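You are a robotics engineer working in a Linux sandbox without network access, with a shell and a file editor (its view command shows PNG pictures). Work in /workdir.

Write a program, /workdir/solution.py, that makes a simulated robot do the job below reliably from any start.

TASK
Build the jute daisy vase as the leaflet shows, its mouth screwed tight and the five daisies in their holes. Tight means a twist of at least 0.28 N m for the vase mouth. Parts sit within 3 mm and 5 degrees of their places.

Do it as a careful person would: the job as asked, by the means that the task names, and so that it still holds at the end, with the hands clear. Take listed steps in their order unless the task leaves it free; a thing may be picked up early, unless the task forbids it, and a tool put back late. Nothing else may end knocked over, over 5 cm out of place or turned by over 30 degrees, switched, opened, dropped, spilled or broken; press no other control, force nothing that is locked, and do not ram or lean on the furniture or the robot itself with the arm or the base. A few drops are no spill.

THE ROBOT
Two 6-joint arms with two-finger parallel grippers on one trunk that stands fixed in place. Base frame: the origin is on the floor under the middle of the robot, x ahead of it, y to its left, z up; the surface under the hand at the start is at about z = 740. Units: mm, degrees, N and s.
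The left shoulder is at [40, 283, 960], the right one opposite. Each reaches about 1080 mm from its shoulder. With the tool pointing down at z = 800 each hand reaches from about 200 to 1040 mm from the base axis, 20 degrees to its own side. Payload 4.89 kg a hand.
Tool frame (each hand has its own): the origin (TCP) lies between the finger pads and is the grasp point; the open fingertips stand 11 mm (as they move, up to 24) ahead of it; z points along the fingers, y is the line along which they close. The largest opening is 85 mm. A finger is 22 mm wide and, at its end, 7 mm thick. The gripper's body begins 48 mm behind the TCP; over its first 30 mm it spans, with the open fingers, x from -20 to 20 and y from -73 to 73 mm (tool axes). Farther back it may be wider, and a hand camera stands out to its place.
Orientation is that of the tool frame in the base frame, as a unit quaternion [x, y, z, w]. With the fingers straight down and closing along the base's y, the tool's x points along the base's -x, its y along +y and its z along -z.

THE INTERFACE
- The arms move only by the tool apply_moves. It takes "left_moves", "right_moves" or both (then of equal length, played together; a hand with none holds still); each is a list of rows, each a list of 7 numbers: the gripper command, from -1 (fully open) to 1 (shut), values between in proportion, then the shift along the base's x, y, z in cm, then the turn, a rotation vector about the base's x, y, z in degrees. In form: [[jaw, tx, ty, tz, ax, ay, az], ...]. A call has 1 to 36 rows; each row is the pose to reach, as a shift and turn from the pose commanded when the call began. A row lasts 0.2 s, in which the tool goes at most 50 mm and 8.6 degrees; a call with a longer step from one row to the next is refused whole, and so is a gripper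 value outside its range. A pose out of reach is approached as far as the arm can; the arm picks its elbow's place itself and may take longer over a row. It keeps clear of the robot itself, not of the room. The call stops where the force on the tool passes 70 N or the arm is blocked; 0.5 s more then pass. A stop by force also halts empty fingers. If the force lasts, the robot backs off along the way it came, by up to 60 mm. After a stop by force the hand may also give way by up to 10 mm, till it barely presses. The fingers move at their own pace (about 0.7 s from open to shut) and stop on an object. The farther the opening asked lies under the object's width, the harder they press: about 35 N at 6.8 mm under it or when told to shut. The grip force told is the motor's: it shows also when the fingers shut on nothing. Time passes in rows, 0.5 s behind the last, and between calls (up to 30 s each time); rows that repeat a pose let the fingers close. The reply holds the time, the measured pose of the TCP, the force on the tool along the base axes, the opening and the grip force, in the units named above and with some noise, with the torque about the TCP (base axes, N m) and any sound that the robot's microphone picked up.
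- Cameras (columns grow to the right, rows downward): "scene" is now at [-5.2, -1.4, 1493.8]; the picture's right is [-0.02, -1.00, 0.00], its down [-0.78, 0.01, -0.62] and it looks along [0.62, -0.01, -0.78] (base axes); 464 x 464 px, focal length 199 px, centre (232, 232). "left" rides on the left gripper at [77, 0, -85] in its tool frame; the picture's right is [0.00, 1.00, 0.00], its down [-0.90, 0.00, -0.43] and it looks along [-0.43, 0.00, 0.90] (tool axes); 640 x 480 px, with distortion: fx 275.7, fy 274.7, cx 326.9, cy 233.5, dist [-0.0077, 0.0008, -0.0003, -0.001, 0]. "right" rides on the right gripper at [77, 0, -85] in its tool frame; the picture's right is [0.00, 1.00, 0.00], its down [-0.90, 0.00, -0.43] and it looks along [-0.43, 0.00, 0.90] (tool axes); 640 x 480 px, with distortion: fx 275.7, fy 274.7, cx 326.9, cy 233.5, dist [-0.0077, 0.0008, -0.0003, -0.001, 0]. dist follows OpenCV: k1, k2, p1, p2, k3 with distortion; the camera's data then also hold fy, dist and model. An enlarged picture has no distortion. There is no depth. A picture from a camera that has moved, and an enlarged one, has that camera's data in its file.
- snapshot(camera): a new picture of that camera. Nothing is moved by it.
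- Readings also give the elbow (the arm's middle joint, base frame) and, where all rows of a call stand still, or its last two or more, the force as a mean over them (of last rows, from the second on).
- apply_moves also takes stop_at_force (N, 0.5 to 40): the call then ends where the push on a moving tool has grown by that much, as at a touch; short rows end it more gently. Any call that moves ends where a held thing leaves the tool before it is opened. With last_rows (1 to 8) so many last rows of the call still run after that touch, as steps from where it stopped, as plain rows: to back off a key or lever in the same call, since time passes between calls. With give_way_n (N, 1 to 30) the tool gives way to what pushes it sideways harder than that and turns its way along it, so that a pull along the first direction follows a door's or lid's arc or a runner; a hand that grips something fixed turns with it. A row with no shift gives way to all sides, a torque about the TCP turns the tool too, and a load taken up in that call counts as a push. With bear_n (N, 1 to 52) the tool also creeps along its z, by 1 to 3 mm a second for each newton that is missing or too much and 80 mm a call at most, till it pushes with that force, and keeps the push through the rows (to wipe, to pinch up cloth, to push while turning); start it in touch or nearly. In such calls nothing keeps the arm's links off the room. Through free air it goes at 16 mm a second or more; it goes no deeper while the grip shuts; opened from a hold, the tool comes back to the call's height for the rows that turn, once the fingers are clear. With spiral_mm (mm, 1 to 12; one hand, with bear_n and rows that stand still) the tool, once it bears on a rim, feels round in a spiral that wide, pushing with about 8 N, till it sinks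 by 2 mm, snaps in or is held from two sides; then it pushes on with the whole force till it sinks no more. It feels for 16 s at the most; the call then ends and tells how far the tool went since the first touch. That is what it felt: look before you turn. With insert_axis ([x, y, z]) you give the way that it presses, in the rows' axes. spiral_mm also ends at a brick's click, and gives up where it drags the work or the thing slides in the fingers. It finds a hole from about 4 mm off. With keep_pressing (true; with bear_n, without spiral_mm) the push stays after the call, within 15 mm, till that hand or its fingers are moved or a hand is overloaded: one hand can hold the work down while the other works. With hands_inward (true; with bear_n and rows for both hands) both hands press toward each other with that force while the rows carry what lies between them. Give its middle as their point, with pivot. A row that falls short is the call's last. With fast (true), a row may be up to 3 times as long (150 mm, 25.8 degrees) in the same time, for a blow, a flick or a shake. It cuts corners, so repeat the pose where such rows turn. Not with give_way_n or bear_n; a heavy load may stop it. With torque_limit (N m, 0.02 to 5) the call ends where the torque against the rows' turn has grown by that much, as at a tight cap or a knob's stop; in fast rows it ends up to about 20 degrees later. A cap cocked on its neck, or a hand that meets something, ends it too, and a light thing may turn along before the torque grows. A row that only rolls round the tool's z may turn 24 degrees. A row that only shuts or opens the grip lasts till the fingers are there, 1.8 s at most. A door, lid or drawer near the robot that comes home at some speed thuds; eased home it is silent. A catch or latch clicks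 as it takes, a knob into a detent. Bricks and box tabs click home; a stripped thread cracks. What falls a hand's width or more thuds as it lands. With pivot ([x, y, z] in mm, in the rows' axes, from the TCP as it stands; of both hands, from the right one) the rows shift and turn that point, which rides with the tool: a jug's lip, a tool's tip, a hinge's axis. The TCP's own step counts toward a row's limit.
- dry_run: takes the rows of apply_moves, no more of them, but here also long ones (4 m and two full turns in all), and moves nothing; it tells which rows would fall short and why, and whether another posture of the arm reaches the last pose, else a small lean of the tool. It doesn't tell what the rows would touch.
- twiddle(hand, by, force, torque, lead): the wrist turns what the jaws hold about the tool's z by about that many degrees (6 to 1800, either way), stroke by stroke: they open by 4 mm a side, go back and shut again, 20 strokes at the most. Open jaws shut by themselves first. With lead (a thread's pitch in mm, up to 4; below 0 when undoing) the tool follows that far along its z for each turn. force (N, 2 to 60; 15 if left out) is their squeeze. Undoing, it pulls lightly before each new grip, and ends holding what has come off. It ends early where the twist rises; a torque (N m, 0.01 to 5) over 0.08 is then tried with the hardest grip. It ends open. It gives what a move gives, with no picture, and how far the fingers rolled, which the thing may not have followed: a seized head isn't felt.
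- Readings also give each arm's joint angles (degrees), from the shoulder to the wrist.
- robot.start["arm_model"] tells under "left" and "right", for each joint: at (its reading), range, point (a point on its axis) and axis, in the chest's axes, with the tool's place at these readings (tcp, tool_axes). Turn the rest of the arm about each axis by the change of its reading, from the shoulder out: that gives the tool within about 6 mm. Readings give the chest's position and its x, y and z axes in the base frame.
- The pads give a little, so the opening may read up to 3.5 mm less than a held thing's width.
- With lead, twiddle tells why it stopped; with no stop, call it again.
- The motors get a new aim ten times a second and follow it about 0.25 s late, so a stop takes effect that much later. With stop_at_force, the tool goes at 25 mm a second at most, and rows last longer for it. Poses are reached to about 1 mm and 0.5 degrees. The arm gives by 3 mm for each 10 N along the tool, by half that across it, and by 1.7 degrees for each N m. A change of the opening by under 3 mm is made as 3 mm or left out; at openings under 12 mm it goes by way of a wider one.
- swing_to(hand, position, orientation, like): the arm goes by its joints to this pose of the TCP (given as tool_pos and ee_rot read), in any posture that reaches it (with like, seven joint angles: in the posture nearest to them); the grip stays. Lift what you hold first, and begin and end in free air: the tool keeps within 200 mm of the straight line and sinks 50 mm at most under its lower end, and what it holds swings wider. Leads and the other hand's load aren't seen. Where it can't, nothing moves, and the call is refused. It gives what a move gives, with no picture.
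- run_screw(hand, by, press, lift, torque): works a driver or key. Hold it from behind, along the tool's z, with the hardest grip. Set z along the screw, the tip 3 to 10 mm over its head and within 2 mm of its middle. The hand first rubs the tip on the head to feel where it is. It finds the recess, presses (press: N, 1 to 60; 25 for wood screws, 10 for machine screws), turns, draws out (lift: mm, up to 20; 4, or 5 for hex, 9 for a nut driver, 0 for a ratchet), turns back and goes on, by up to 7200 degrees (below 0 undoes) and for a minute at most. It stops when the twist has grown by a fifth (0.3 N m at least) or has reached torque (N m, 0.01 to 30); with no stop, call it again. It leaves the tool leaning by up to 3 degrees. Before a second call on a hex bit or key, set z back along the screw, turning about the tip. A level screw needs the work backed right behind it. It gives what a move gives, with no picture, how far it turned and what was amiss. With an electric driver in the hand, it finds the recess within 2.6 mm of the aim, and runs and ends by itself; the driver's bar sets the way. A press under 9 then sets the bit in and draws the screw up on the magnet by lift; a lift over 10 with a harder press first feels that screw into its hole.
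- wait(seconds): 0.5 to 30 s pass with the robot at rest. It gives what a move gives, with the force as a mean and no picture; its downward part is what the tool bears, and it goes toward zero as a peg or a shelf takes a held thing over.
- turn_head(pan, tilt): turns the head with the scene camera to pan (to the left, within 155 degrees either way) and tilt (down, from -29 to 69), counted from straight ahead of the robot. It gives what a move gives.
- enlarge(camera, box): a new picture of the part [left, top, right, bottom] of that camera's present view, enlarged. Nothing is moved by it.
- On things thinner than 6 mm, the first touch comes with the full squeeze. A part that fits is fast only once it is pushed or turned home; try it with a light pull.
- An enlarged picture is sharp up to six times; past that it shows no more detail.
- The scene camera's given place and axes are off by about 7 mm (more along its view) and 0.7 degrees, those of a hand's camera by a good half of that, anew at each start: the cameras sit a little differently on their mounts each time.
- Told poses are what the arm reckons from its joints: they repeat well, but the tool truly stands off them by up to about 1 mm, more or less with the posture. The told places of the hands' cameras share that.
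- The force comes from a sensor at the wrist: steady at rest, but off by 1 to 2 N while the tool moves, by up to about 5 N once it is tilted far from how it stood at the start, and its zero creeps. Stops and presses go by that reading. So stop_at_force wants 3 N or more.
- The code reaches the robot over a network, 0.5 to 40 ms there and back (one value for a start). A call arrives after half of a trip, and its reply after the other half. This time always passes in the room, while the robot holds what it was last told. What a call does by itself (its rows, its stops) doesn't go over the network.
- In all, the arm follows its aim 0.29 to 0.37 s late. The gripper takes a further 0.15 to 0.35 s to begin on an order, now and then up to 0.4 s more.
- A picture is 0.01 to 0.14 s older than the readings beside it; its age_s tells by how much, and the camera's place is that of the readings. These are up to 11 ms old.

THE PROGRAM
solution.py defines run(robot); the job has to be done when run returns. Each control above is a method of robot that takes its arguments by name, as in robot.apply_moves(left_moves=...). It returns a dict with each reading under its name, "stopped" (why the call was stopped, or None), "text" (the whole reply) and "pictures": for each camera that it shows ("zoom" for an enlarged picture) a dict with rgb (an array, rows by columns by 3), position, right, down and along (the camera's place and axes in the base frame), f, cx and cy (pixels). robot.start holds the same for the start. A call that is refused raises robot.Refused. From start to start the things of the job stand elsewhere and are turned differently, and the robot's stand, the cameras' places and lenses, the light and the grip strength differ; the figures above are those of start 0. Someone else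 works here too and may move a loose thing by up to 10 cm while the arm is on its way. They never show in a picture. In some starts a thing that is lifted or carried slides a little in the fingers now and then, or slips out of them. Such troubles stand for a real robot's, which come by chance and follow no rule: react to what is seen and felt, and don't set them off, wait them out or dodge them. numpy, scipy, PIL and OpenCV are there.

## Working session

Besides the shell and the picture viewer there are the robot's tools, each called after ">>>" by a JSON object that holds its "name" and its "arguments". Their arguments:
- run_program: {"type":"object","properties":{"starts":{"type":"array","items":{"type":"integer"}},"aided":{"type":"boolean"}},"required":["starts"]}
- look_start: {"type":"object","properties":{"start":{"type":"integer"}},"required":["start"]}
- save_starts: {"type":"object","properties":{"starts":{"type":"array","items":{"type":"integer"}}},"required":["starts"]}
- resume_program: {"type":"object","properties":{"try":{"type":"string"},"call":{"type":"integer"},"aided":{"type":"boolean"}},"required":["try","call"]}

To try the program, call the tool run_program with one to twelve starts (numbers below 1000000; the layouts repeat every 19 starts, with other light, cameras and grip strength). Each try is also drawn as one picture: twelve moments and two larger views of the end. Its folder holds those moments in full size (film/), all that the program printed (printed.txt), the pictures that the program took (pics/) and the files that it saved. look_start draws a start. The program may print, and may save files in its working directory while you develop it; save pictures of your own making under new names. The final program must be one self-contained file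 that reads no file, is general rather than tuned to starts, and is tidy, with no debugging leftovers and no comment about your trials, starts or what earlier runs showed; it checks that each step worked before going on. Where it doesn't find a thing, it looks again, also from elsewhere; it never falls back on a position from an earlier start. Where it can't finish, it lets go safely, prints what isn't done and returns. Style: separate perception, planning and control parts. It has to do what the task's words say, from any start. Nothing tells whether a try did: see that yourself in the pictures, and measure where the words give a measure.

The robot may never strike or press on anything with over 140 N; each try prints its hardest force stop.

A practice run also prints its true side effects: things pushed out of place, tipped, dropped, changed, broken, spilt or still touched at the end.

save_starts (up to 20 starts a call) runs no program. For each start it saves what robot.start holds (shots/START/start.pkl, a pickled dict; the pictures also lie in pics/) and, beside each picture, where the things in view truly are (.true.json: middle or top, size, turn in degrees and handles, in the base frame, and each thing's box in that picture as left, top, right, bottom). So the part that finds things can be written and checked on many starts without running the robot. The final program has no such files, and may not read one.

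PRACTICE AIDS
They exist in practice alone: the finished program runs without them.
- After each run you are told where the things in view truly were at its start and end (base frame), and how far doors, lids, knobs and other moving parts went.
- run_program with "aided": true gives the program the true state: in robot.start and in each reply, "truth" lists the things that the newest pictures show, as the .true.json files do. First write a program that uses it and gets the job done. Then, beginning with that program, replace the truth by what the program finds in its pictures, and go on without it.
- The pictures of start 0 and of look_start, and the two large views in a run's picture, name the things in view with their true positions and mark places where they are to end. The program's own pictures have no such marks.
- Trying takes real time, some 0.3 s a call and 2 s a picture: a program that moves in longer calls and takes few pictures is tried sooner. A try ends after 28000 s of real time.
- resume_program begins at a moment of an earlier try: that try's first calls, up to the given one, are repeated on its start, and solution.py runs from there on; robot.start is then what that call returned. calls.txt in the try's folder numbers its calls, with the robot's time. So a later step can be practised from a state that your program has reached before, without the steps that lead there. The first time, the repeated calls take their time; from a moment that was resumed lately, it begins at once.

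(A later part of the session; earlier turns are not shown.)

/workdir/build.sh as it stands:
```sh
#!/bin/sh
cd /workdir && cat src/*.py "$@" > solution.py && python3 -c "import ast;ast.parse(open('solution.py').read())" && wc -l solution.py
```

```bash
cd /workdir && cat src/50_motion.py src/52_grasps.py
```

```text
# ======================================================================================
# Planning: the arm's reach, clearances and routes
# ======================================================================================

LEFT, RIGHT = 1, -1
DOWN = frame(-Z, -X)
UPPER_ARM, FOREARM, WRIST_OFFSET, WRIST_LINK, TOOL_LENGTH = 425.0, 392.2, 133.9, 99.7, 242.0
ROLL_LIMIT = 171.0
ROW_SHIFT, ROW_TURN = 45.0, 8.0
WIDE_BERTH = 18.0


def shoulder(side):
    return np.array([60.0, 420.0 * side, 960.0])


class Posture:
    """How an arm stands, elbow up, for each of some tool poses."""

    def __init__(self, side, poses):
        self.pos, self.rot = np.array([p.pos for p in poses]), np.array([p.rot for p in poses])
        axis = self.rot[:, :, 2]
        wrist = self.pos - TOOL_LENGTH * axis
        dx, dy, _ = (wrist - shoulder(side)).T
        yaw = np.arctan2(dy, dx) + np.arcsin(side * WRIST_OFFSET / np.maximum(np.hypot(dx, dy), WRIST_OFFSET))
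        forward = np.column_stack([np.cos(yaw), np.sin(yaw), 0 * yaw])
        sideways = np.cross(Z, forward)
        self.link = unit(np.cross(axis, sideways) + 1e-9)
        self.roll = np.degrees(np.arctan2(np.sum(np.cross(self.rot[:, :, 0], self.link) * axis, 1),
                                          -np.sum(self.rot[:, :, 0] * self.link, 1)))
        joint = wrist - WRIST_LINK * self.link
        out, up = np.sum((joint - shoulder(side)) * forward, 1), joint[:, 2] - shoulder(side)[2]
        self.stretch = np.hypot(out, up)
        self.reachable = ((out > 150) & (self.stretch < UPPER_ARM + FOREARM - 8) & (np.abs(self.roll) < ROLL_LIMIT)
                          & (np.abs(np.sum(axis * sideways, 1)) < 0.95))
        bend = np.arccos(np.clip((FOREARM ** 2 + self.stretch ** 2 - UPPER_ARM ** 2) / (2 * FOREARM * self.stretch), -1, 1))
        slope = (np.arctan2(up, out) - bend)[:, None]
        to_elbow, outer = -np.cos(slope) * forward - np.sin(slope) * Z, joint + 127 * side * sideways
        self.knuckles = np.stack([wrist + 55 * axis, wrist, wrist - 25 * axis, joint, (joint + outer) / 2, outer,
                                  outer + 90 * to_elbow, outer + 180 * to_elbow], 1)


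@lru_cache(maxsize=16)
def hand_points(gap):
    """Points on the fingers and on the rest of the hand, in the tool frame."""
    fingers = [box.surface(7.5 if k < 4 else 13) for k, box in enumerate(finger_boxes(gap))]
    palm = plane_grid(HAND_BOXES[0].high[2] * Z, (10, 10), 10).reshape(-1, 3)
    return np.vstack(fingers), np.vstack([palm, *(box.surface(20) for box in HAND_BOXES)])


def clearances(world, posture, gap, without=(), load=None):
    """For each pose, a row with its distances from the things around."""
    def placed(points):
        return points @ posture.rot.transpose(0, 2, 1) + posture.pos[:, None]

    fingers, body = hand_points(round(gap))
    rows = [world.distances(placed(fingers), without).min(2), world.distances(placed(body), without).min(2) - 2,
            world.distances(posture.knuckles, without).min(2) - 65]
    if load is not None:
        rows.append(world.distances(placed(np.vstack(load.hulls())), without).min(2))
    return np.vstack(rows).T


def room(world, side, poses, gap, without=(), load=None):
    """The least clearance of each pose; far below zero if the arm can't reach it."""
    posture = Posture(side, poses)
    return np.where(posture.reachable, clearances(world, posture, gap, without, load).min(1), -999.0)


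def glide(side, start, goal, shift=ROW_SHIFT):
    """Rows along a straight line, turning the way that keeps the last joint within its range."""
    rolls = Posture(side, [start, goal]).roll

    def between(count):
        shares = np.arange(1, count + 1) / count
        poses = [Pose(start.pos + t * (goal.pos - start.pos), frame(start.axis + t * (goal.axis - start.axis)))
                 for t in shares]
        spins = rolls[0] + shares * (rolls[1] - rolls[0]) - Posture(side, poses).roll
        return [pose @ Pose(rot=turn(Z, spin)) for pose, spin in zip(poses, spins)]

    rough = [start] + between(10)
    angle = 10 * max(turn_between(a.rot, b.rot) for a, b in zip(rough, rough[1:]))
    return between(int(max(norm(goal.pos - start.pos) / shift, angle / ROW_TURN)) + 1)


def rest_of(side, poses, now):
    """The rows that are left of a way on which the tool has halted."""
    nearest = np.argmin([norm(pose.pos - now.pos) + 5 * turn_between(pose.rot, now.rot) for pose in poses])
    return glide(side, now, poses[nearest], 20.0) + poses[nearest + 1:]


def home(side):
    """Where a hand waits, out of the other's way."""
    return Pose([440, 530 * side, 1050], DOWN)


def exits(side, pose):
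    """Ways to leave a pose, as a first rise and then a level shift toward the arm's shoulder or side."""
    inward = unit(at_height(shoulder(side) - pose.pos, 0))
    shifts = (0 * inward, 60 * inward, 130 * inward, 220 * inward, 110 * side * Y, 90 * inward + 150 * side * Y)
    return list(product((40, 0), shifts))


def way_out(pose, height, rise, shift):
    return [pose, Pose(at_height(pose.pos, min(pose.pos[2] + rise, height)), pose.rot),
            Pose(at_height(pose.pos, height) + shift, pose.rot)]


def route(world, side, start, goal, gap, load=None):
    """Rows that take the tool clear of everything to the goal, or None.

    The clearance asked for grows with the distance from either end.
    """
    margins = room(world, side, [start, goal], gap, load=load) - 1.5
    checked = {}

    def is_free(a, b, growth):
        key = (a.pos.tobytes(), b.pos.tobytes(), a.rot.tobytes(), b.rot.tobytes())
        if key not in checked:
            rows = glide(side, a, b, 12.0)
            checked[key] = (room(world, side, rows, gap, load=load),
                            norm(np.array([row.pos for row in rows])[:, None] - [start.pos, goal.pos]))
        free, away = checked[key]
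        return np.all(free > np.clip((margins + growth * away).min(1), -20, WIDE_BERTH))

    def detour(option):
        lift, *ends = option
        return 2 * lift + sum(norm(shift) + 3 * (40 - rise) for rise, shift in ends)

    ways = [[start, goal]]
    for lift, out, back in sorted(product((0, 35, 70, 110, 160), exits(side, start), exits(side, goal)), key=detour):
        height = max(start.pos[2], goal.pos[2]) + lift
        ways.append(way_out(start, height, *out) + way_out(goal, height, *back)[::-1])
    for growth, way in product((0.25, 0), ways):
        legs = [(a, b) for a, b in zip(way, way[1:]) if not (np.array_equal(a.pos, b.pos) and np.array_equal(a.rot, b.rot))]
        if all(is_free(a, b, growth) for a, b in sorted(legs, key=lambda leg: np.any(leg[0].rot != leg[1].rot))):
            return [pose for a, b in legs for pose in (*glide(side, a, b), b)] or [goal]
    return None


def can_get_to(world, side, pose, gap):
    return route(world, side, home(side), pose, gap) is not None


def nearest_free(world, side, pose, gap, margin=20.0):
    """The pose itself or one shifted up, back or toward the arm's own side, that has room."""
    shifts = sorted(product((0, -40, -80, -130), (0, 40 * side, 80 * side, 130 * side), (0, 30, 60, 100)), key=norm)
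    options = [pose.shifted(np.array(shift, float)) for shift in shifts]
    free = np.nonzero(room(world, side, options, gap) > margin)[0]
    return options[free[0]] if len(free) else None


def camera_pose(place, target, yaw):
    """The tool pose that has the camera at a place, with the target in the part of its picture that is free."""
    rot = turn(Z, yaw) @ DOWN
    rot = turn_onto(rot @ turn(Y, -7) @ Z, target - place) @ rot
    return Pose(place - rot @ MOUNT.pos, rot)


def survey_poses(side, centre):
    """Four views over one half of the board, from all its sides."""
    views = (((10, 400), (0, 300), -90), ((-130, 310), (-25, 290), 0), ((-130, 70), (-25, 100), 0), ((10, 90), (0, 170), 90))
    return [camera_pose(centre + [place[0], side * place[1], 320], centre + [aim[0], side * aim[1], 0], side * yaw)
            for place, aim, yaw in views]


def look_poses(world, side, tool, target, gap):
    """Two poses near a tool pose, from which the camera sees the target from different sides."""
    options, costs = [], []
    for upright, back, ahead, aside in product((0, 0.5, 1), (115, 160), (0, 45, -35), (-55, 0, 55)):
        rot = turn_onto(tool.axis, unit(tool.axis - upright * (tool.axis + Z))) @ tool.rot
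        options.append(Pose(target - rot @ [ahead, aside, back], rot))
        costs.append(12 * abs(upright - 0.5) + 0.3 * (back - 115) + 0.3 * abs(ahead))
    eyes = np.array([option(MOUNT.pos) for option in options])
    sight = target + unit(eyes - target)[:, None] * np.linspace(35, 190, 16)[:, None]
    costs = np.array(costs) + 60 * (world.distance(sight).min(1) < 14) + 999 * (room(world, side, options, gap) < 15)
    costs += 0.5 * np.maximum(Posture(side, options).stretch - 770, 0)
    worth = 4 * np.minimum(angle_between((eyes - target)[:, None], eyes - target), 28) - costs - costs[:, None]
    for _ in range(6):
        pair = np.unravel_index(np.argmax(worth), worth.shape)
        if worth[pair] < -500:
            break
        barred = [k for k in pair if not can_get_to(world, side, options[k], gap)]
        if not barred:
            return [options[k] for k in pair]
        worth[barred] = worth[:, barred] = -999
    return None

# ======================================================================================
# Planning: grasps and places
# ======================================================================================

APPROACH = 38.0
TIP_DEPTHS = {"ring": (6, 3), "mouth": (5, 2), "block": (-3.5, -6), "daisy": (8, 5, 2.5)}


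@dataclass
class Grasp:
    side: int
    tool: Pose
    width: float
    opening: float
    slant: float         # from the tool's z to the part's downward axis, toward the camera's side
    cost: float


@dataclass
class Plan:
    grasp: Grasp
    builds: bool         # else the part is only put down where it can be taken better


def grip_ways(kind, any_way):
    """The tool's slant and twist against the part, with the sites for the fingertips that go with them.

    A site is the width gripped, a height on the part's axis, depth and slide of the tips from there, and a cost.
    """
    body = kind.bodies[0]
    sites = [(2 * body.radius, (body.low + body.high) / 2, depth, 0, 0.4 * k)
             for k, depth in enumerate(TIP_DEPTHS["ring" if any_way and kind is BLOCK else kind.shape])]
    if any_way and kind.shape == "daisy":
        stem = kind.bodies[1]
        sites += [(2 * stem.radius, height, depth, slide, 1 + 0.01 * abs(height) + 0.1 * abs(slide))
                  for height in (-22, stem.low + 12) for depth, slide in ((4, 0), (2, -6), (2, 6))]
        faces = [(body.high - body.low, 0, -4.5, slide, 1.5 + 0.1 * abs(slide)) for slide in (0, -5, 5)]
        yield from ((90, twist, faces) for twist in (90, -90))
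    yield from ((slant, 0, sites) for slant in range(-180, 180, 10))


def slant_cost(kind, slant, any_way):
    """How badly a grasp at this slant suits building the part in, or putting it down."""
    if any_way and kind.shape == "daisy":
        return ((abs(slant) - 80) / 45) ** 2 if 20 <= abs(slant) <= 140 else np.inf
    if any_way:
        off = min(abs(slant), 180 - abs(slant)) if kind.shape == "ring" else abs(slant)
        return (off / 45) ** 2 if off <= 150 else np.inf
    if kind.shape == "daisy":
        return ((slant - 50) / 25) ** 2 if 20 <= slant <= 80 else np.inf
    return (slant / 12) ** 2 if abs(slant) <= 30 else np.inf


def grasps(world, side, part, any_way, near=None):
    """The grasps that have room, the best first."""
    kind, options = part.kind, []
    base = frame(-part.pose.axis, Z if abs(part.pose.axis[2]) < 0.99 else X)
    spins = range(0, 360, 30 if any_way and abs(part.pose.axis[2]) > 0.9 else 10)
    for (slant, twist, sites), spin in product(grip_ways(kind, any_way), spins):
        rot = base @ turn(Z, spin) @ turn(Y, -slant) @ turn(Z, twist)
        lean, bank = np.degrees([np.arccos(np.clip(-rot[2, 2], -1, 1)), np.arcsin(np.clip(rot[2, 1], -1, 1))])
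        cost = slant_cost(kind, slant, any_way) + (lean / 45) ** 2 + (bank / 20) ** 2
        if lean > 62 or abs(bank) > 42 or cost == np.inf:
            continue
        if near is not None:
            cost += turn_between(rot, near.rot) / 60
        for failed in world.failed:
            if failed.side == side and norm(failed.tool.pos - part.pose.pos) < 100:
                cost += 0.7 + 2 * np.exp(-(turn_between(rot, failed.tool.rot) / 30) ** 2)
        for (width, height, depth, slide, extra), spare in product(sites, (16, 9)):
            tool = Pose(part.pose(height * Z) + rot @ [slide, 0, depth - tip_ahead(width)], rot)
            options.append(Grasp(side, tool, width, width + spare, slant, cost + extra + 0.6 * (spare < 16)))
    if not options:
        return []
    posture = Posture(side, [grasp.tool for grasp in options])
    for grasp, roll, stretch in zip(options, posture.roll, posture.stretch):
        grasp.cost += (abs(roll) / 150) ** 4 + (stretch / 790) ** 12
    options = [grasp for grasp, ok in zip(options, posture.reachable) if ok]
    for backed, shut in ((0, True), (0, False), (12, False), (APPROACH, False)):
        kept = []
        for gap in {grasp.width if shut else grasp.opening for grasp in options}:
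            group = [grasp for grasp in options if (grasp.width if shut else grasp.opening) == gap]
            posture = Posture(side, [grasp.tool @ Pose(-backed * Z) for grasp in group])
            rows = clearances(world, posture, gap, [part] if shut else [])
            for grasp, row, ok in zip(group, rows, posture.reachable):
                if ok and row.min() > 1.2:
                    grasp.cost += (backed == 0) * 3 * np.exp(-row / 2.5).sum()
                    kept.append(grasp)
        options = kept
    return sorted(options, key=lambda grasp: grasp.cost)


def free_seat(world, step):
    """Where this step's part is to sit; of two free holes, the one that its twin would reach worse."""
    base = world.base_of(step)
    seats = [base.pose @ Pose(place) for place in step.places]
    taken = [part.pose(part.kind.bottom * Z) for part in world.built if part.kind is step.kind]
    seats = [seat for seat in seats if all(norm((seat.pos - tip)[:2]) > 10 for tip in taken)]
    side = RIGHT if any(part.kind is step.kind and part.pose.pos[1] < 0 for part in world.loose) else LEFT
    return max(seats, key=lambda seat: norm(seat.pos - shoulder(side)))


def final_seat(world, step):
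    """Where this step's part sits in the end; the mouth is first set on its thread."""
    return free_seat(world, step).shifted(-THREAD_LENGTH * (step.kind is MOUTH) * Z)


def hover_shift(world, kind, seat, tool):
    """From the seat to where the held part and what it goes on can be seen in one picture."""
    up = (world.vase_top() + 9 - seat.pos[2] - kind.bottom) * Z
    if kind.shape == "daisy":
        return up
    return up + 6 * Z - unit(at_height(tool.rot[:, 0], 0)) * (kind.radius + (34 if kind is BLOCK else 20))


def lowest_stand(world, side, tool, gap):
    """How far above this pose the hand has to stay for want of room."""
    lifts = np.arange(0, 70, 1.0)
    free = room(world, side, [tool.shifted(lift * Z) for lift in lifts], gap) > 2.5
    return lifts[free][0] if free.any() else np.inf


def seat_spin(world, side, held, seat, roll, margin):
    """The seat turned about its axis as suits the hand best, or None. held is in the tool frame."""
    kind = held.kind
    options = [seat @ Pose(rot=turn(Z, spin)) for spin in range(0, 360, 90 if kind is BLOCK else 10)]
    tools = [option @ held.pose.inverse() for option in options]
    posture = Posture(side, tools)
    costs = np.abs(posture.roll - roll) / 200 + (np.abs(posture.roll) / 150) ** 4
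    if kind.shape == "daisy":
        off_side = angle_between(posture.rot[:, :, 1], side * X)
        costs += np.where(off_side < 45, (off_side / 20) ** 2, np.inf)
    costs[~posture.reachable] = np.inf
    best, least = None, np.inf
    for k in np.argsort(costs):
        if costs[k] >= least:
            break
        tool = tools[k]
        low = tool.shifted(max(0, world.post.pose.pos[2] - 50 - seat.pos[2]) * Z) if kind.shape == "ring" else tool
        way_in = [low.shifted(2 * Z), low.shifted(12 * Z), tool.shifted(hover_shift(world, kind, seat, tool))]
        free = min(room(world, side, way_in, 2 * kind.radius - 6 * kind.soft).min(),
                   room(world, side, [way_in[0], low @ Pose(-APPROACH * Z)], 2 * kind.radius + 8).min())
        cost = costs[k] + 0.6 * max(5 - free, 0)
        if free > margin and cost < least:
            best, least = options[k], cost
    return best


def free_spots(world, kind):
    """Level spots with much room around them that both hands reach."""
    spots = world.grounded(world.board(plane_grid([-60, 0, 0], (150, 300), 20.0).reshape(-1, 3)))
    beyond = (np.abs(world.board.local(spots)[:, :2]) - BOARD.high[:2]).max(1)
    size = max(kind.radius, (kind.top - kind.bottom) / 2)
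    space = world.distances(spots + 12 * Z)[1:].min(0) - size
    stretch = np.max([Posture(side, [Pose(spot, DOWN) for spot in spots]).stretch for side in (LEFT, RIGHT)], 0)
    worth = np.minimum(space, 75) - 0.3 * np.maximum(stretch - 700, 0) - 0.04 * norm(spots - world.board.pos)
    worth -= 999 * (np.abs(beyond) < size + 8)
    for _ in range(3):
        spot = spots[np.argmax(worth)]
        worth -= 999 * (norm(spots - spot) < 50)
        yield spot


def rest_tilts(kind, handy):
    """How far a part's axis is off the upright when it lies handy for building in, or just anyhow."""
    if kind.shape == "daisy":
        stem = kind.bodies[1]
        return [np.degrees(np.arctan2(stem.high - stem.low, kind.radius - stem.radius)) if handy else 40]
    return [0, 180][:1 + (kind.shape == "ring")] if handy else [90]


def laid(kind, spot, axis):
    """The pose in which a part with its axis this way touches a level spot."""
    hull = np.vstack(Part(kind, Pose(rot=frame(axis))).hulls())
    return Pose(spot - at_height((hull.min(0) + hull.max(0)) / 2, hull[:, 2].min() - 0.5), frame(axis))


def rest_pose(world, side, held, width, handy):
    """A pose in which the held part can be put down, or let drop a little, or None."""
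    kind = held.kind
    axes = [turn(Z, yaw) @ turn(Y, tilt) @ Z for tilt in rest_tilts(kind, handy) for yaw in range(0, 360, 30)]
    for drop, spot in product((0, 4, 10), free_spots(world, kind)):
        lying = [laid(kind, spot + drop * Z, axis) for axis in np.unique(np.round(axes, 6) + 0.0, axis=0)]
        options = [pose @ Pose(rot=turn(Z, spin)) for pose in lying for spin in range(0, 360, 15)]
        tools = [option @ held.pose.inverse() for option in options]
        posture = Posture(side, tools)
        lean = angle_between(posture.rot[:, :, 2], -Z)
        costs = (lean / 45) ** 2 + (posture.rot[:, 2, 1] / 0.2) ** 2 + (posture.roll / 150) ** 4
        order = [k for k in np.argsort(costs) if posture.reachable[k] and lean[k] < 65 and costs[k] < 9][:30]
        if order:
            free = np.min([room(world, side, [tools[k] for k in order], gap) for gap in (width, width + 12)], 0)
            if free.max() > 1.5:
                return options[order[np.argmax(free > 1.5)]]
    return None


def first_distinct(options, count):
    """The first grasps of the list that differ in slant, width or depth."""
    distinct = {}
    for grasp in options:
        distinct.setdefault((grasp.slant, grasp.width, round(grasp.tool.pos[2] / 4)), grasp)
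    return list(distinct.values())[:count]


def plan_move(world, step, part, sides, near=None):
    """How to build a part in; if it can't be taken so, how to put it down where it can, or can be turned over."""
    others = replace(world, loose=[other for other in world.loose if other is not part])
    for builds in (True, False) if step else (False,):
        options = [grasp for side in sides for grasp in first_distinct(grasps(world, side, part, not builds, near), 25)]
        options.sort(key=lambda grasp: grasp.cost + 0.5 * sides.index(grasp.side))
        for handy, grasp in product((True, False)[:2 - builds], options):
            held, side = Part(part.kind, grasp.tool.inverse() @ part.pose), grasp.side
            if builds:
                goal = seat_spin(others, side, held, free_seat(others, step), Posture(side, [grasp.tool]).roll[0], 2.5)
            else:
                goal = rest_pose(others, side, held, grasp.width, handy)
            if goal is not None and can_get_to(world, side, grasp.tool @ Pose(-APPROACH * Z), grasp.opening):
                return Plan(grasp, builds)
    return None
```

```bash
cd /workdir && cat src/60_control.py
```

```text
# ======================================================================================
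# Control: the arms and the cameras
# ======================================================================================

STROKE_END = 162.0      # the wrist's roll, either way, while it screws


class Trouble(Exception):
    """Something did not go as planned; the table has to be looked at again."""


class Unfinished(Exception):
    """The job can't be taken any further."""


def zoom_box(camera, focal, centre, size, points):
    """The part of a camera's picture that holds the points, at no more than sixfold enlargement."""
    local = camera.local(points)
    pixels = local[:, :2] / np.maximum(local[:, 2:], 20) * focal + centre
    low, high = np.clip([pixels.min(0) - 8, pixels.max(0) + 8], 0, size)
    half = size * np.clip(np.max((high - low) / size), 1 / 5.9, 1) / 2
    middle = np.clip((low + high) / 2, half, size - half)
    return [int(round(v)) for v in (*(middle - half), *(middle + half))]


class Head:
    def __init__(self, robot):
        self.robot, self.camera = robot, Camera("scene")
        robot.turn_head(pan=0.0, tilt=45.0)
        picture = robot.snapshot(camera="scene")["pictures"]["scene"]
        self.whole = View(picture, self.camera)

    def look(self, points):
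        whole = self.whole
        box = zoom_box(whole.told @ self.camera.correction, whole.f, whole.centre, np.array(whole.valid.shape[::-1]), points)
        return View(self.robot.enlarge(camera="scene", box=box)["pictures"]["zoom"], self.camera)


class Arm:
    def __init__(self, robot, side):
        self.robot, self.side = robot, side
        self.name = "left" if side == LEFT else "right"
        self.camera = Camera(self.name)
        self.asked_gap = MAX_GAP
        self.held = None        # the part in the fingers, in the tool frame
        self.read(robot.start)
        self.aim = self.pose.pos    # where the tool is reckoned to have been told to go

    def read(self, reply):
        def value(key):
            return np.array(reply[f"{self.name}_{key}"], float)

        self.pose = Pose(value("tool_pos"), Rotation.from_quat(value("ee_rot")).as_matrix())
        self.force, self.torque = value("ft_force"), value("ft_torque")
        self.gap, self.squeeze = float(value("finger_gap")), float(value("grasp_force"))
        return reply

    @property
    def roll(self):
        return Posture(self.side, [self.pose]).roll[0]

    def send(self, poses, **options):
        """One call of rows. The reading scatters about the aim, so only a part of their difference is made up for."""
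        jaw = float(np.clip(1 - 2 * self.asked_gap / MAX_GAP, -1, 1))
        rows = [[jaw, *((pose.pos - self.aim) / 10).tolist(), *rotation_vector(pose.rot @ self.pose.rot.T).tolist()]
                for pose in poses]
        stopped = self.read(self.robot.apply_moves(**{f"{self.name}_moves": rows}, **options))["stopped"]
        miss = self.pose.pos - poses[-1].pos
        self.aim = self.pose.pos - (0 if stopped or norm(miss) > 2 else 0.65 * miss)
        return stopped

    def still(self, count):
        return [Pose(self.aim, self.pose.rot)] * count

    def play(self, poses, **options):
        """Runs through the poses. Returns why it was stopped, or None."""
        alarms = 0
        while poses:
            stopped = self.send(poses[:36], **options)
            alarm = bool(stopped) and "left the tool" in stopped and alarms < 4
            if alarm and self.held is not None:
                self.send(self.still(3))
            if self.held is not None and not self.grips():
                self.held = None
                raise Trouble("it slipped out of the fingers")
            if stopped and not alarm:
                return stopped
            alarms += alarm
            poses = rest_of(self.side, poses, self.pose) if alarm else poses[36:]
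        return None

    def move(self, goal, shift=ROW_SHIFT):
        rows = glide(self.side, self.pose, goal, shift)
        return self.play(rows + rows[-1:])

    def feel(self, goal, force):
        """Goes slowly to the goal, and stops at a touch. Tells whether there was one."""
        return self.play(glide(self.side, self.pose, goal, 5.0), stop_at_force=force) is not None

    def creep(self, goal, force, steps):
        """Like feel, but straight down onto the goal, and in steps."""
        rise = (self.pose.pos[2] - goal.pos[2]) * Z
        return any(self.feel(goal.shifted(share * rise), force) for share in np.linspace(1, 0, steps + 1)[1:])

    def feel_round(self, force, width):
        """Presses the held part down lightly and moves it in a spiral till it finds its way in."""
        self.play(self.still(4), bear_n=force, spiral_mm=width, insert_axis=[0, 0, -1])

    def set_gap(self, gap):
        self.asked_gap = min(gap, MAX_GAP)
        for _ in range(5):
            before = self.gap
            stopped = self.send(self.still(2))
            if not stopped and (abs(self.gap - self.asked_gap) < 1 or abs(self.gap - before) < 0.5):
                return

    def grips(self):
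        return self.squeeze > 0.7 and self.gap > 0.8

    def grip(self, width, under):
        """Shuts the fingers to so much under a width. Tells whether a thing of about that width is between them."""
        self.set_gap(max(width - under, 0))
        return self.grips() and width - under < self.gap < width + 4

    def release(self, spare):
        """Opens the fingers to so much more than the held part's width."""
        width = 2 * self.held.kind.radius if self.held is not None and self.gap > 13 else self.gap
        self.held = None
        self.set_gap(max(width + spare, 13))

    def look(self, points=None):
        """A picture of the hand's camera, enlarged on the points or else on what the fingers leave free."""
        box = [70, 0, 582, 384]
        if points is not None:
            box = zoom_box(self.pose @ MOUNT @ self.camera.correction, HAND_FOCAL, HAND_CENTRE, HAND_SIZE, points)
        view = View(self.robot.enlarge(camera=self.name, box=box)["pictures"]["zoom"], self.camera)
        view.hide_hand(self.pose, self.gap)
        return view

    def screwed(self, degrees):
        return self.pose @ Pose(THREAD_PITCH * degrees / 360 * Z, turn(Z, degrees))

    def screw(self, degrees, pace, torque):
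        """Turns clockwise along the thread, by pace a row. Tells whether the torque ended it."""
        angles = np.linspace(0, degrees, int(degrees / pace) + 2)[1:]
        return self.send([self.screwed(angle) for angle in (*angles, degrees)], torque_limit=torque) is not None

    def wind_up(self, torque):
        """Screws on slowly till the wrist bears a torque at rest, or can't roll on. Returns the most that it bore."""
        most = 0.0
        for _ in range(25):
            if most >= torque or self.roll > STROKE_END - 35:
                break
            if self.screw(34, 1.0, torque):
                for _ in range(4):
                    self.send([self.screwed(0.75)] * 3)
                    most = max(most, abs(self.torque @ self.pose.axis))
                    if most >= torque:
                        break
        return most
```

```bash
cd /workdir && cat src/70_job.py
```

```text
# ======================================================================================
# The job
# ======================================================================================

TIGHT = 0.28            # N m, as the task asks
TIGHTEN_TO = 0.7        # the mouth rubs on the rings before it is home, so the twist is taken well past that
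SWEEP_SHIFTS = ((0, 0), (-200, 0), (60, 40), (-30, 260), (-220, 260))
TIP_TRIALS = ((0, 0), (2.2, 0), (-2.2, 0), (1.1, 1.9), (-1.1, -1.9), (-1.1, 1.9), (1.1, -1.9), (4.4, 0), (-4.4, 0))
PASSES = 6              # at building a part in or at setting things right, for each part


class Job:
    def __init__(self, robot):
        self.troubles = (Trouble, robot.Refused)
        self.arms = {side: Arm(robot, side) for side in (LEFT, RIGHT)}
        self.head = Head(robot)
        self.world = None
        self.side = LEFT    # of the arm that was last at work
        self.ready = False  # whether the fixtures are found and the cameras calibrated
        self.stale = False  # whether the loose parts may have moved since they were listed
        self.tried = None   # the grasp that was last planned
        self.astray = False  # whether a part was taken up and has not been accounted for since

    # ---- getting about ----

    def travel(self, arm, goal):
        gap = arm.gap if arm.held else max(arm.gap, arm.asked_gap)
        for stops in ([arm.pose, goal], [arm.pose, home(arm.side), goal]):
            legs = [route(self.world, arm.side, a, b, gap, arm.held) for a, b in zip(stops, stops[1:])]
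            if all(legs):
                if arm.play(sum(legs, [])):
                    raise Trouble("the arm was stopped on its way")
                return
        raise Trouble("there is no free way")

    def park(self, arm):
        if norm(arm.pose.pos - home(arm.side).pos) < 20:
            return
        if self.world is None:
            arm.move(home(arm.side))
        else:
            self.travel(arm, home(arm.side))

    def use(self, side):
        self.park(self.arms[-side])
        self.side = side
        return self.arms[side]

    def back_off(self, arm):
        """Draws an empty hand back along its fingers, then any hand up till it and its load are clear."""
        if arm.held is None:
            back = arm.pose @ Pose(-APPROACH * Z)
            now, then = clearances(self.world, Posture(arm.side, [arm.pose, back]), arm.gap).min(1)
            if then > min(now, 0):
                arm.move(back, 20.0)
        options = [arm.pose.shifted(lift * Z) for lift in range(0, 181, 10)]
        gap = arm.gap if arm.held else MAX_GAP
        free = clearances(self.world, Posture(arm.side, options), gap, load=arm.held).min(1) > 12
        if not free[0]:
            arm.move(options[np.argmax(free) if free.any() else 5], 20.0)

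    # ---- looking round ----

    def sweep(self, shift=(0, 0)):
        """Pictures of the table from both hands; the pattern may be shifted ahead and outward."""
        views = []
        for side in (self.side, -self.side):
            arm = self.use(side)
            arm.asked_gap = MAX_GAP
            for pose in survey_poses(side, self.world.board([shift[0], side * shift[1], 0])):
                pose = nearest_free(self.world, side, pose, MAX_GAP)
                if pose is not None:
                    self.travel(arm, pose)
                    views.append(arm.look())
        return views

    def take_stock(self):
        """Finds the board, the post, the leaflet and the parts, and calibrates the cameras on the way."""
        for arm in self.arms.values():
            self.park(arm)
        table = Box((450, -520, TABLE_Z), (950, 520, TABLE_Z)).surface()
        for points in (table, table * [1.2, 2, 1]):
            overview = self.head.look(points)
            rough = find_board([overview], (700, 0), (320, 400), range(-30, 31, 5))
            if rough is not None:
                break
        else:
            raise Unfinished("the board is not in sight")
        self.world = World(rough, Part(POST, rough.shifted(POST_HEIGHT * Z)))
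        views = self.sweep()
        calibrate(views, rough(plane_grid([30, 0, 6], (230, 480), 0.8)))
        for arm in self.arms.values():
            refine_by_fingers(arm.camera, [view for view in views if view.camera is arm.camera])
        for view in views:
            view.pose = view.told @ view.camera.correction
        yaw = signed_angle(X, rough.rot[:, 0], Z)
        board = fit_board(views, find_board(views, rough.pos, (50, 50), yaw + np.arange(-6, 7, 2)) or rough)
        align_scene_camera(overview, board, rough)
        for camera in (self.head.camera, *(arm.camera for arm in self.arms.values())):
            measure_blue(camera, [view for view in (overview, *views) if view.camera is camera], board)
        post = fit_part(views, POST, board.shifted(POST_HEIGHT * Z), [2, 2, 0, 0, 0, 0], (4, 3, 2, 1))
        self.world, self.ready, self.stale = World(board, post), True, False
        self.list_parts(views)

    def list_parts(self, views, shift=(0, 0), lost=None):
        """Adds what a sweep shows to what is known of the loose parts."""
        world = self.world
        world.leaflet = world.leaflet or find_leaflet(views, world.board)
        wanted = [step.kind for step in world.steps_left()]
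        centre, reach = world.board([shift[0] - 25, 0, 0]), (245, 500 + shift[1])
        found = find_parts(views, replace(world, loose=[]), wanted, centre, reach, lost)
        world.loose = choose(found + world.loose, wanted)

    def search(self, kind):
        """Looks over the table again, and farther out as long as no part of this kind shows clearly."""
        for part in self.world.loose:
            part.score = FAINT
        for shift in SWEEP_SHIFTS:
            self.list_parts(self.sweep(shift), shift, kind)
            if any(part.kind is kind and part.score > SURE for part in self.world.loose):
                return

    def look_from_two_sides(self, arm, part, tool):
        """Two pictures of a part, from near a tool pose."""
        kind = part.kind
        arm.asked_gap = MAX_GAP
        poses = look_poses(self.world, arm.side, tool, part.pose((kind.top + kind.bottom) / 2 * Z), MAX_GAP)
        if poses is None:
            raise Trouble("there is no room to look at it")
        views = []
        for pose in sorted(poses, key=lambda p: norm(p.pos - arm.pose.pos)):
            self.travel(arm, pose)
            views.append(arm.look(np.vstack(part.hulls(30))))
        return without(views, self.world.flowers())

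    def look_at_vase(self, arm, part):
        """Pictures of a part on or over the vase, from the hand and from the head.

        Once the block is in, both are set right by it.
        """
        blocks = [other for other in self.world.built if other.kind is BLOCK]
        points = np.vstack([hull for other in (part, *blocks) for hull in other.hulls(10 if blocks else 20)])
        views = [arm.look(points), self.head.look(points)]
        views[1].hide_hand(arm.pose, arm.gap)
        views = without(views, self.world.flowers())
        for block, (view, bare) in product(blocks, zip(views, without(views, part.hulls(1.5)))):
            view.pose = view.pose.shifted(-block_offset(bare, block))
        return views

    # ---- picking up and putting down ----

    def choose_move(self, step):
        """The part to take next and how: one of the step's kind, or else one that lies in its way."""
        world, sides = self.world, [self.side, -self.side]
        if not any(part.kind is step.kind for part in world.loose):
            self.search(step.kind)
        wanted = [part for part in world.loose if part.kind is step.kind]
        if not wanted:
            raise Unfinished(f"no {step.kind.name} is to be found")
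        plans = [(part, plan) for part in wanted for plan in [plan_move(world, step, part, sides)] if plan]
        if plans:
            return min(plans, key=lambda pair: pair[1].grasp.cost + 10 * (not pair[1].builds))
        points = np.vstack(wanted[0].hulls())
        for part in sorted(world.loose, key=lambda other: other.distance(points).min())[1:3]:
            plan = plan_move(world, None, part, sides)
            if plan:
                return part, plan
        raise Trouble("there is no room to grasp it")

    def pick(self, arm, part, grasp):
        arm.set_gap(grasp.opening)
        self.travel(arm, grasp.tool @ Pose(-APPROACH * Z))
        if not is_there(arm.look(np.vstack(part.hulls(20))), part):
            self.world.loose.remove(part)
            raise Trouble("it has been moved")
        touched = arm.feel(grasp.tool, 7.0)
        if touched and norm(arm.pose.pos - grasp.tool.pos) > 2.5:
            raise Trouble("the fingers met something on their way")
        if not arm.grip(grasp.width, part.kind.pinch):
            arm.set_gap(grasp.opening)
            raise Trouble("the fingers did not close on it")
        arm.held = Part(part.kind, arm.pose.inverse() @ part.pose)
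        self.world.loose.remove(part)
        self.astray = True
        arm.move(arm.pose.shifted(30 * Z), 10.0)
        self.back_off(arm)

    def put_down(self, arm):
        """Lays the held part on a free spot."""
        held = arm.held
        goal = rest_pose(self.world, arm.side, held, arm.gap, True) or rest_pose(self.world, arm.side, held, arm.gap, False)
        if goal is None:
            raise Trouble("there is no free spot to put it down")
        tool = goal @ held.pose.inverse()
        self.travel(arm, tool.shifted(25 * Z))
        arm.feel(tool, 4.0)
        arm.release(10)
        self.world.loose.append(Part(held.kind, goal, SURE))
        self.astray = False
        self.back_off(arm)

    # ---- building in ----

    def measure(self, arm, base):
        """Sees how the held part sits in the fingers, against the thing that it goes on.

        Returns how far the part's lower end was from where it was thought to be.
        """
        held = arm.held
        expected = Part(held.kind, arm.pose @ held.pose)
        if held.kind.shape == "daisy":
            seen = fit_held_daisy(self.look_at_vase(arm, expected), held, arm.pose, arm.gap, 12, 42)
        else:
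            view = arm.look(np.vstack([*expected.hulls(8), base.hulls(6)[0]]))
            found = fit_base(without([view], expected.hulls(1.5))[0], base)
            base.pose = found.pose if found.score > 0.3 else base.pose
            seen = fit_held([view], held, arm.pose, arm.gap)
        if seen.score < SURE:
            raise Trouble("it can't be made out in the fingers")
        held.pose = arm.pose.inverse() @ seen.pose
        return norm(seen.pose(held.kind.bottom * Z) - expected.pose(held.kind.bottom * Z))

    def line_up(self, arm, step):
        """Brings the held part just over its way in. Returns its seat."""
        world, held, base = self.world, arm.held, self.world.base_of(step)
        for _ in range(3):
            seat = seat_spin(world, arm.side, held, free_seat(world, step), arm.roll, -0.5)
            if seat is None:
                raise Trouble("it sits askew in the fingers")
            place, tool = base.pose.inverse() @ seat, seat @ held.pose.inverse()
            self.travel(arm, tool.shifted(hover_shift(world, held.kind, seat, tool)))
            if self.measure(arm, base) < 5:
                break
        entry = base.pose @ place.shifted((base.kind.top + 5 - place.pos[2] - held.kind.bottom) * Z)
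        tool = entry @ held.pose.inverse()
        arm.move(Pose(at_height(tool.pos, arm.pose.pos[2]), tool.rot), 15.0)
        arm.feel(tool, 5.0)
        if held.kind.shape == "daisy":
            views = self.look_at_vase(arm, Part(held.kind, arm.pose @ held.pose))
            seen = fit_held_daisy(views, held, arm.pose, arm.gap, 3, 3)
            if seen.score > SURE:
                held.pose = arm.pose.inverse() @ seen.pose
                arm.move(entry @ held.pose.inverse())
        return base.pose @ place

    def slide_down(self, arm, seat):
        """Takes a ring down the post as far as the hand can follow. Tells whether it went on.

        The grip flattens the ring, and the post's cone makes it round again.
        """
        ring, tool = arm.held.kind, seat @ arm.held.pose.inverse()
        entered = tool.shifted((self.world.post.pose.pos[2] - 9 - seat.pos[2] - ring.bottom) * Z)
        if arm.creep(entered, 15.0, 5):
            arm.feel_round(12, 3)
            if arm.pose.pos[2] > entered.pos[2] + 1:
                return False
        low = tool.pos[2] + lowest_stand(self.world, arm.side, tool, 2 * ring.radius + 8)
        for _ in range(3):
            arm.feel(Pose(at_height(arm.aim, low), tool.rot), 20.0)
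            if arm.pose.pos[2] < low + 4:
                break
            arm.feel_round(12, 2)
        arm.release(8)
        return True

    def set_on(self, arm, seat):
        """Sets the mouth or the block into its seat. Tells whether it got there."""
        tool = seat @ arm.held.pose.inverse()
        arm.creep(arm.pose.shifted(-4 * Z), 6.0, 1)
        for _ in range(2):
            arm.feel(tool.shifted(-2.5 * Z), 6.0)
            if arm.pose.pos[2] < tool.pos[2] + 1.5:
                arm.release(10)
                return True
            arm.feel_round(8, 3)
            tool = Pose(at_height(arm.pose.pos, tool.pos[2]), tool.rot)
        return False

    def plant(self, arm, seat):
        """Lowers a daisy's stem into its hole, trying round about as long as the tip meets the block.

        Tells whether it met the hole's bottom.
        """
        tool = seat @ arm.held.pose.inverse()
        level = frame(Z, np.cross(tool.rot[:, 1], Z))
        for spot in TIP_TRIALS:
            aim = tool.shifted(level[:, :2] @ spot)
            if any(spot):
                above = arm.pose.pos[2] + 3.5
                arm.play([Pose(at_height(pose.pos, above), tool.rot) for pose in (arm.pose, arm.pose, aim, aim)])
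            if not arm.creep(aim.shifted((HOLE_DEPTH - 5) * Z), 4.0, 4):
                break
        else:
            return False
        if not arm.feel(aim.shifted(-5 * Z), 4.0) or arm.pose.pos[2] > aim.pos[2] + 6:
            return False
        arm.release(7)
        return True

    def insert(self, arm, step):
        seat_it = {"ring": self.slide_down, "daisy": self.plant}.get(step.kind.shape, self.set_on)
        for _ in range(3):
            if seat_it(arm, self.line_up(arm, step)):
                return
            arm.move(arm.pose.shifted(8 * Z), 4.0)
            self.back_off(arm)
        raise Trouble("it does not go in")

    def tighten(self, arm, rise):
        """Screws the mouth down stroke by stroke from so far up its thread, till it bears the twist."""
        cup, post = MOUTH.bodies[0], self.world.post.pose
        width = 2 * cup.radius
        grip = post(((cup.low + cup.high) / 2 - TIP_DEPTHS["mouth"][0] + tip_ahead(width)) * Z)
        left, borne = rise / THREAD_PITCH * 360, 0.0
        arm.asked_gap = width + 10
        while borne < TIGHTEN_TO and left > -500:
            level = Pose(grip + max(left, 0) / 360 * THREAD_PITCH * Z, turn_onto(arm.pose.axis, -Z) @ arm.pose.rot)
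            arm.move(level @ Pose(rot=turn(Z, -arm.roll - STROKE_END)), 20.0)
            if not arm.grip(width, MOUTH.pinch):
                arm.release(20)
                raise Trouble("the fingers did not close on it")
            stroke = min(left - 50, 2 * STROKE_END)
            if stroke < 5 or arm.screw(stroke, 20.0, TIGHT) or stroke < 2 * STROKE_END:
                borne = max(borne, arm.wind_up(TIGHTEN_TO))
            left -= max(arm.roll + STROKE_END, 60)
            arm.release(10)
        if borne < TIGHT + 0.05:
            raise Trouble("it does not get tight")
        print(f"The mouth is tight: it bore {borne:.2f} N m.")

    def see_seated(self, views, kind, seat):
        if kind.shape == "ring":
            post = Cylinder(kind.top + 9, self.world.post.pose.pos[2] - seat.pos[2], 14.5)
            views = without(views, [seat(post.surface())])
        return fit_built(views, kind, seat)

    def count_in(self, seen, seat):
        pos = at_height(seen.pose.pos, seat.pos[2])
        axis = pos - seat(seen.kind.bottom * Z) if seen.kind.shape == "daisy" else Z
        self.world.built.append(Part(seen.kind, Pose(pos, frame(axis, seen.pose.rot[:, 0]))))
        self.astray, self.world.failed = False, []

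    def finish(self, arm, step, rise=THREAD_LENGTH):
        """Screws the part down if it is the mouth, draws the hand clear, and checks that the part sits right."""
        seat = final_seat(self.world, step)
        with self.world.reserved(step.kind, seat) as part:
            if step.kind is MOUTH:
                self.tighten(arm, rise)
            self.back_off(arm)
            seen = self.see_seated(self.look_at_vase(arm, part), step.kind, seat)
        if not sits_in(seen, seat):
            raise Trouble("it does not sit in its place")
        self.count_in(seen, seat)

    # ---- the order of the work ----

    def advance(self, step):
        """Takes one part and builds it in, or moves it to a better spot."""
        world = self.world
        part, plan = self.choose_move(step)
        arm, self.tried = self.use(plan.grasp.side), plan.grasp
        seen = refit(self.look_from_two_sides(arm, part, plan.grasp.tool), part)
        if seen.score < SURE:
            world.loose.remove(part)
            raise Trouble("it is not where it was")
        part.pose = seen.pose
        if seen.kind is not part.kind:
            for other in world.loose:
                other.kind = part.kind if other.kind is seen.kind else other.kind
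            part.kind = seen.kind
            return
        plan = plan_move(world, step if part.kind is step.kind else None, part, [arm.side], plan.grasp.tool)
        if plan is None:
            world.failed.append(self.tried)
            return
        self.tried = plan.grasp
        self.pick(arm, part, plan.grasp)
        if plan.builds:
            self.insert(arm, step)
            self.finish(arm, step)
        else:
            self.put_down(arm)

    def inspect(self, step):
        """Looks on the vase for a part that has got away. Tells whether it is in its seat or caught above it."""
        world, kind, arm = self.world, step.kind, self.arms[self.side]
        seat = final_seat(world, step)
        with world.reserved(kind, seat) as part:
            self.back_off(arm)
            views = self.look_from_two_sides(arm, part, Pose(seat.pos, DOWN))[:1] + self.look_at_vase(arm, part)
            seen = self.see_seated(views, kind, seat)
            on_thread = kind is MOUTH and sits_in(seen, seat, THREAD_LENGTH)
            if on_thread:
                self.travel(arm, Pose(seat.pos + 70 * Z, DOWN))
        if on_thread:
            self.finish(arm, step, seen.pose.pos[2] - seat.pos[2])
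        elif sits_in(seen, seat):
            self.count_in(seen, seat)
        elif (caught := fit_caught(views, world, kind)).score > SURE:
            world.loose.append(caught)
        else:
            return False
        return True

    def let_go(self, arm):
        self.back_off(arm)
        if arm.held is not None:
            self.put_down(arm)

    def recover(self, step):
        """After trouble: frees the hand and finds out where the parts are."""
        arm = self.arms[self.side]
        if self.tried is not None:
            self.world.failed.append(self.tried)
            self.tried = None
        if arm.held is not None or not self.astray:
            self.let_go(arm)
        found = self.astray and self.inspect(step)
        self.astray = False
        if not found:
            self.search(step.kind)
        self.stale = False

    def build(self):
        passes = Counter()
        while not self.ready or self.world.steps_left():
            step = self.world.steps_left()[0] if self.ready else STEPS[0]
            passes[step.kind] += 1
            if passes[step.kind] > PASSES * STEPS.count(step):
                raise Unfinished(f"the {step.kind.name} could not be built in")
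            try:
                if not self.ready:
                    self.take_stock()
                elif self.stale:
                    self.recover(step)
                else:
                    self.advance(step)
            except self.troubles as trouble:
                print(f"{step.kind.name}: {trouble}; looking again.")
                self.stale = True

    def leave(self):
        """Ends with both hands empty and clear of the work."""
        arm = self.arms[self.side]
        with suppress(*self.troubles):
            if self.world and (self.stale or arm.held is not None):
                self.let_go(arm)
        with suppress(*self.troubles):
            if arm.held is not None:
                arm.feel(Pose(at_height(arm.pose.pos, TABLE_Z), arm.pose.rot), 4.0)
                arm.release(10)
                self.back_off(arm)
        for arm in self.arms.values():
            with suppress(*self.troubles):
                self.park(arm)


def run(robot):
    job = Job(robot)
    try:
        job.build()
        print("The vase is built.")
    except Unfinished as reason:
        left = ", ".join(step.kind.name for step in (job.world.steps_left() if job.world else STEPS))
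        print(f"Stopped, as {reason}. Not built in: {left}.")
    job.leave()
```

```bash
cd /workdir && cat exp/log.py && cat dl.sh lg.sh res.sh && ls runs | tail -20
```

```text
# ---- dev logging ----
import pickle as _pk, time as _t, os as _os, traceback as _tb
np.set_printoptions(precision=2, suppress=True, linewidth=200)
_S = {'n': 0, 'clock': 0, 'truth': None, 'k': 0, 'job': None}
_print = print
def _log(*a):
    with open('log.txt', 'a') as f: _print(f"[{_S['n']} {_S['clock']:.0f}]", *a, file=f)
def print(*a):
    _log('PRINT', *a); _print(f"[{_S['n']}]", *a)
class _Robot:
    def __init__(s, r): s._r = r; s.start = r.start; s.Refused = r.Refused
    def __getattr__(s, name):
        f = getattr(s._r, name)
        def call(**kw):
            _S['n'] += 1
            r = f(**kw); _S['clock'] = r.get('clock', _S['clock'])
            if r.get('truth'): _S['truth'] = r['truth']
            if r.get('stopped'): _log('   stop:', r['stopped'][:150])
            for l in r['text'].split('\n'):
                if 'heard' in l or 'rolled' in l or 'short' in l[:60] or 'went since' in l: _log('   >>', l[:200])
            return r
        return call
def _near(kind, pos):
    w = {'stem': 'five', 'vase': 'vase m', 'post': 'vase f'}.get(kind.name.split()[0], kind.name.split()[0])
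    T = [t for t in _S['truth'] or [] if t['name'].startswith(w)]
    if not T: return ''
    t = min(T, key=lambda t: norm(np.array(t['centre']) - pos))
    return f"err {pos - t['centre']} true tilt {t['tilt']} yaw {t['yaw']}"
def _p(p): return f"{p.kind.name} at {p.pose.pos} tilt {angle_between(p.pose.axis, Z):.1f} score {p.score:.2f} " + _near(p.kind, p.pose((p.kind.top + p.kind.bottom) / 2 * Z))
def _pack(o):
    if isinstance(o, View): return ('V', o.rgb.astype(np.uint8), np.packbits(o.valid > 0.5), o.f, o.centre, _pack(o.told), _pack(o.pose), o.camera.name, _pack(o.camera.correction), o.camera.blue)
    if isinstance(o, Pose): return ('P', o.pos, o.rot)
    if isinstance(o, Part): return ('T', o.kind.name, _pack(o.pose), o.score)
    if isinstance(o, Kind): return ('K', o.name)
    if isinstance(o, World): return ('W', *(_pack(x) for x in (o.board, o.post, o.leaflet, o.loose, o.built)))
    if isinstance(o, (list, tuple)): return [_pack(x) for x in o]
    return o
def _wrap(name, show, save=True):
    f = globals()[name]
    def g(*a, **k):
        packed = _pack(a) if save else None
        t = _t.process_time(); r = f(*a, **k); _log(' ', name, show(r, *a), f'({_t.process_time() - t:.1f}s)')
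        if save:
            _S['k'] += 1
            _pk.dump((packed, _pack(r), _S['truth']), open(f"d{_S['n']:03d}_{name}{_S['k']}.pkl", 'wb'))
        return r
    globals()[name] = g
_wrap('refit', lambda r, v, p: _p(r) + f' moved {norm(r.pose.pos - p.pose.pos):.1f}')
_wrap('fit_base', lambda r, v, b: f'{v.camera.name} {b.kind.name} shift {r.pose.pos - b.pose.pos} score {r.score:.2f}')
for _n in ('fit_held', 'fit_held_daisy'): _wrap(_n, lambda r, v, h, t, *a: _p(r) + f' slid {t.local(r.pose.pos) - h.pose.pos} turned {rotation_vector(t.rot.T @ r.pose.rot @ h.pose.rot.T)}')
_wrap('block_offset', lambda r, v, b: f'{v.camera.name} {r}')
_wrap('is_there', lambda r, v, p: f'{r} {fit_part([v], p.kind, p.pose, [0.7, 0.7, 0.7, 1, 1, 1], FINE[1:]).score:.2f}')
_wrap('fit_built', lambda r, v, k, s: _p(r) + f' off {r.pose.pos - s.pos}')
_wrap('fit_caught', lambda r, *a: _p(r))
_wrap('find_parts', lambda r, *a: ''.join('\n      ' + _p(p) for p in r))
_wrap('plan_move', lambda r, w, st, p, *a: 'None' if r is None else f'{p.kind.name} side {r.grasp.side} builds {r.builds} slant {r.grasp.slant} lean {angle_between(r.grasp.tool.axis, -Z):.0f} w {r.grasp.width} cost {r.grasp.cost:.1f}', False)
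def _wrapm(cls, name, show):
    f = getattr(cls, name)
    def g(s, *a, **k):
        r = f(s, *a, **k); _log(' ', name, show(s, r, *a)); return r
    setattr(cls, name, g)
_wrapm(Arm, 'feel', lambda s, r, g, f: f'{r} left {s.pose.pos - g.pos} F {s.force} gap {s.gap} sq {s.squeeze}')
_wrapm(Arm, 'grip', lambda s, r, w, u: f'{r} gap {s.gap} of {w} squeeze {s.squeeze}')
_wrapm(Arm, 'screw', lambda s, r, d, *a: f'{d:.0f} {r} roll {s.roll:.0f} F {s.force}')
_wrapm(Arm, 'wind_up', lambda s, r, t: f'{r:.2f}')
_KINDS = {k.name: k for k in (*ROUND_KINDS, *DAISY_KINDS, POST)}
def _unpack(o):
    if isinstance(o, list): return [_unpack(x) for x in o]
    if isinstance(o, tuple) and o and isinstance(o[0], str):
        if o[0] == 'P': return Pose(o[1], o[2])
        if o[0] == 'T': return Part(_KINDS[o[1]], _unpack(o[2]), o[3])
        if o[0] == 'K': return _KINDS[o[1]]
        if o[0] == 'W': return World(*(_unpack(x) for x in o[1:]))
        if o[0] == 'V':
            v = View.__new__(View); v.rgb = o[1].astype(np.float32); h, w = v.rgb.shape[:2]
            v.valid = np.unpackbits(o[2])[:h * w].reshape(h, w).astype(np.float32); v.f, v.centre = o[3], o[4]
            v.told, v.pose = _unpack(o[5]), _unpack(o[6]); v.camera = Camera(o[7], _unpack(o[8]), o[9]); return v
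    return o
_RESUME = None
_stock = Job.take_stock
def _take_stock(s):
    if _RESUME is None: return _stock(s)
    import base64
    w, s.side, cams = _pk.loads(base64.b64decode(_RESUME[1])); s.world = _unpack(w); s.ready = True
    for c in (s.head.camera, *(a.camera for a in s.arms.values())): c.correction, c.blue = _unpack(cams[c.name][0]), cams[c.name][1]
    for a in s.arms.values(): a.asked_gap = a.gap
Job.take_stock = _take_stock
def _state(job):
    _pk.dump((_pack(job.world), job.side, {c.name: (_pack(c.correction), c.blue) for c in (job.head.camera, *(a.camera for a in job.arms.values()))}), open(f"s{_S['n']:03d}.pkl", 'wb'))
_adv = Job.advance
def _advance(s, step):
    _log('STEP', step.kind.name); _state(s); return _adv(s, step)
Job.advance = _advance
_run = run
def run(robot):
    r = _Robot(robot)
    if _RESUME: _S['n'] = _RESUME[0]; r.start = r.wait(seconds=0.5)
    try: _run(r)
    except Exception: print(_tb.format_exc()[-900:])
#!/bin/sh
./lg.sh $1 $2 $3 ${4:-165} | grep -v '^ [a-z]* [a-z]* \(daisy\|ring\|block\|mouth\) at' | grep -v 'block_offset\|is_there\|feel False\|find_parts\|STEP\|stop: r[0-9]* force' | sed -e 's/short red daisy/SH/;s/middling white daisy/MI/;s/tall pink daisy/TA/;s/fit_held_daisy/fhd/;s/plan_move/pm/;s/ yaw [-0-9.]*//'
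#!/bin/sh
# lg.sh run from to : compact log
awk -v a=$2 -v b=$3 '/^\[/{n=substr($1,2)+0} n>=a&&n<=b' runs/$1/log.txt | sed -e 's/ *([0-9.]*s)$//' -e 's/  */ /g' -e 's/stopped in row \([0-9]*\) (\(left\|right\) hand): the /r\1 /' -e 's/; the commanded.*//' -e 's/force on the tool changed by as much as was asked/force/' -e 's/true tilt/tt/' -e 's/\[ /[/g' -e 's/ \]/]/g' | cut -c1-${4:-210}
#!/bin/sh
# res.sh runs/NNN_startS CALL : dev build that resumes from the state saved at that call
cd /workdir && ./build.sh exp/log.py $3 && python3 -c "
import base64,sys
print('\n_RESUME = (%d, %r)' % ($2, base64.b64encode(open('$1/s%03d.pkl' % $2,'rb').read())))" >> solution.py
024_start2
024_start7
025_start1
026_start0
026_start14
026_start2
026_start3
026_start4
026_start7
027_start1
027_start10
027_start5
027_start6
027_start8
027_start9
028_start0
028_start1
028_start3
029_start0
029_start3
```

```bash
cd /workdir && sed -i 's/^PASSES = 6  /PASSES = 10 /' src/70_job.py && grep -n "^PASSES" src/70_job.py && ./build.sh exp/log.py
```

```text
9:PASSES = 10             # at building a part in or at setting things right, for each part
2271 solution.py
```

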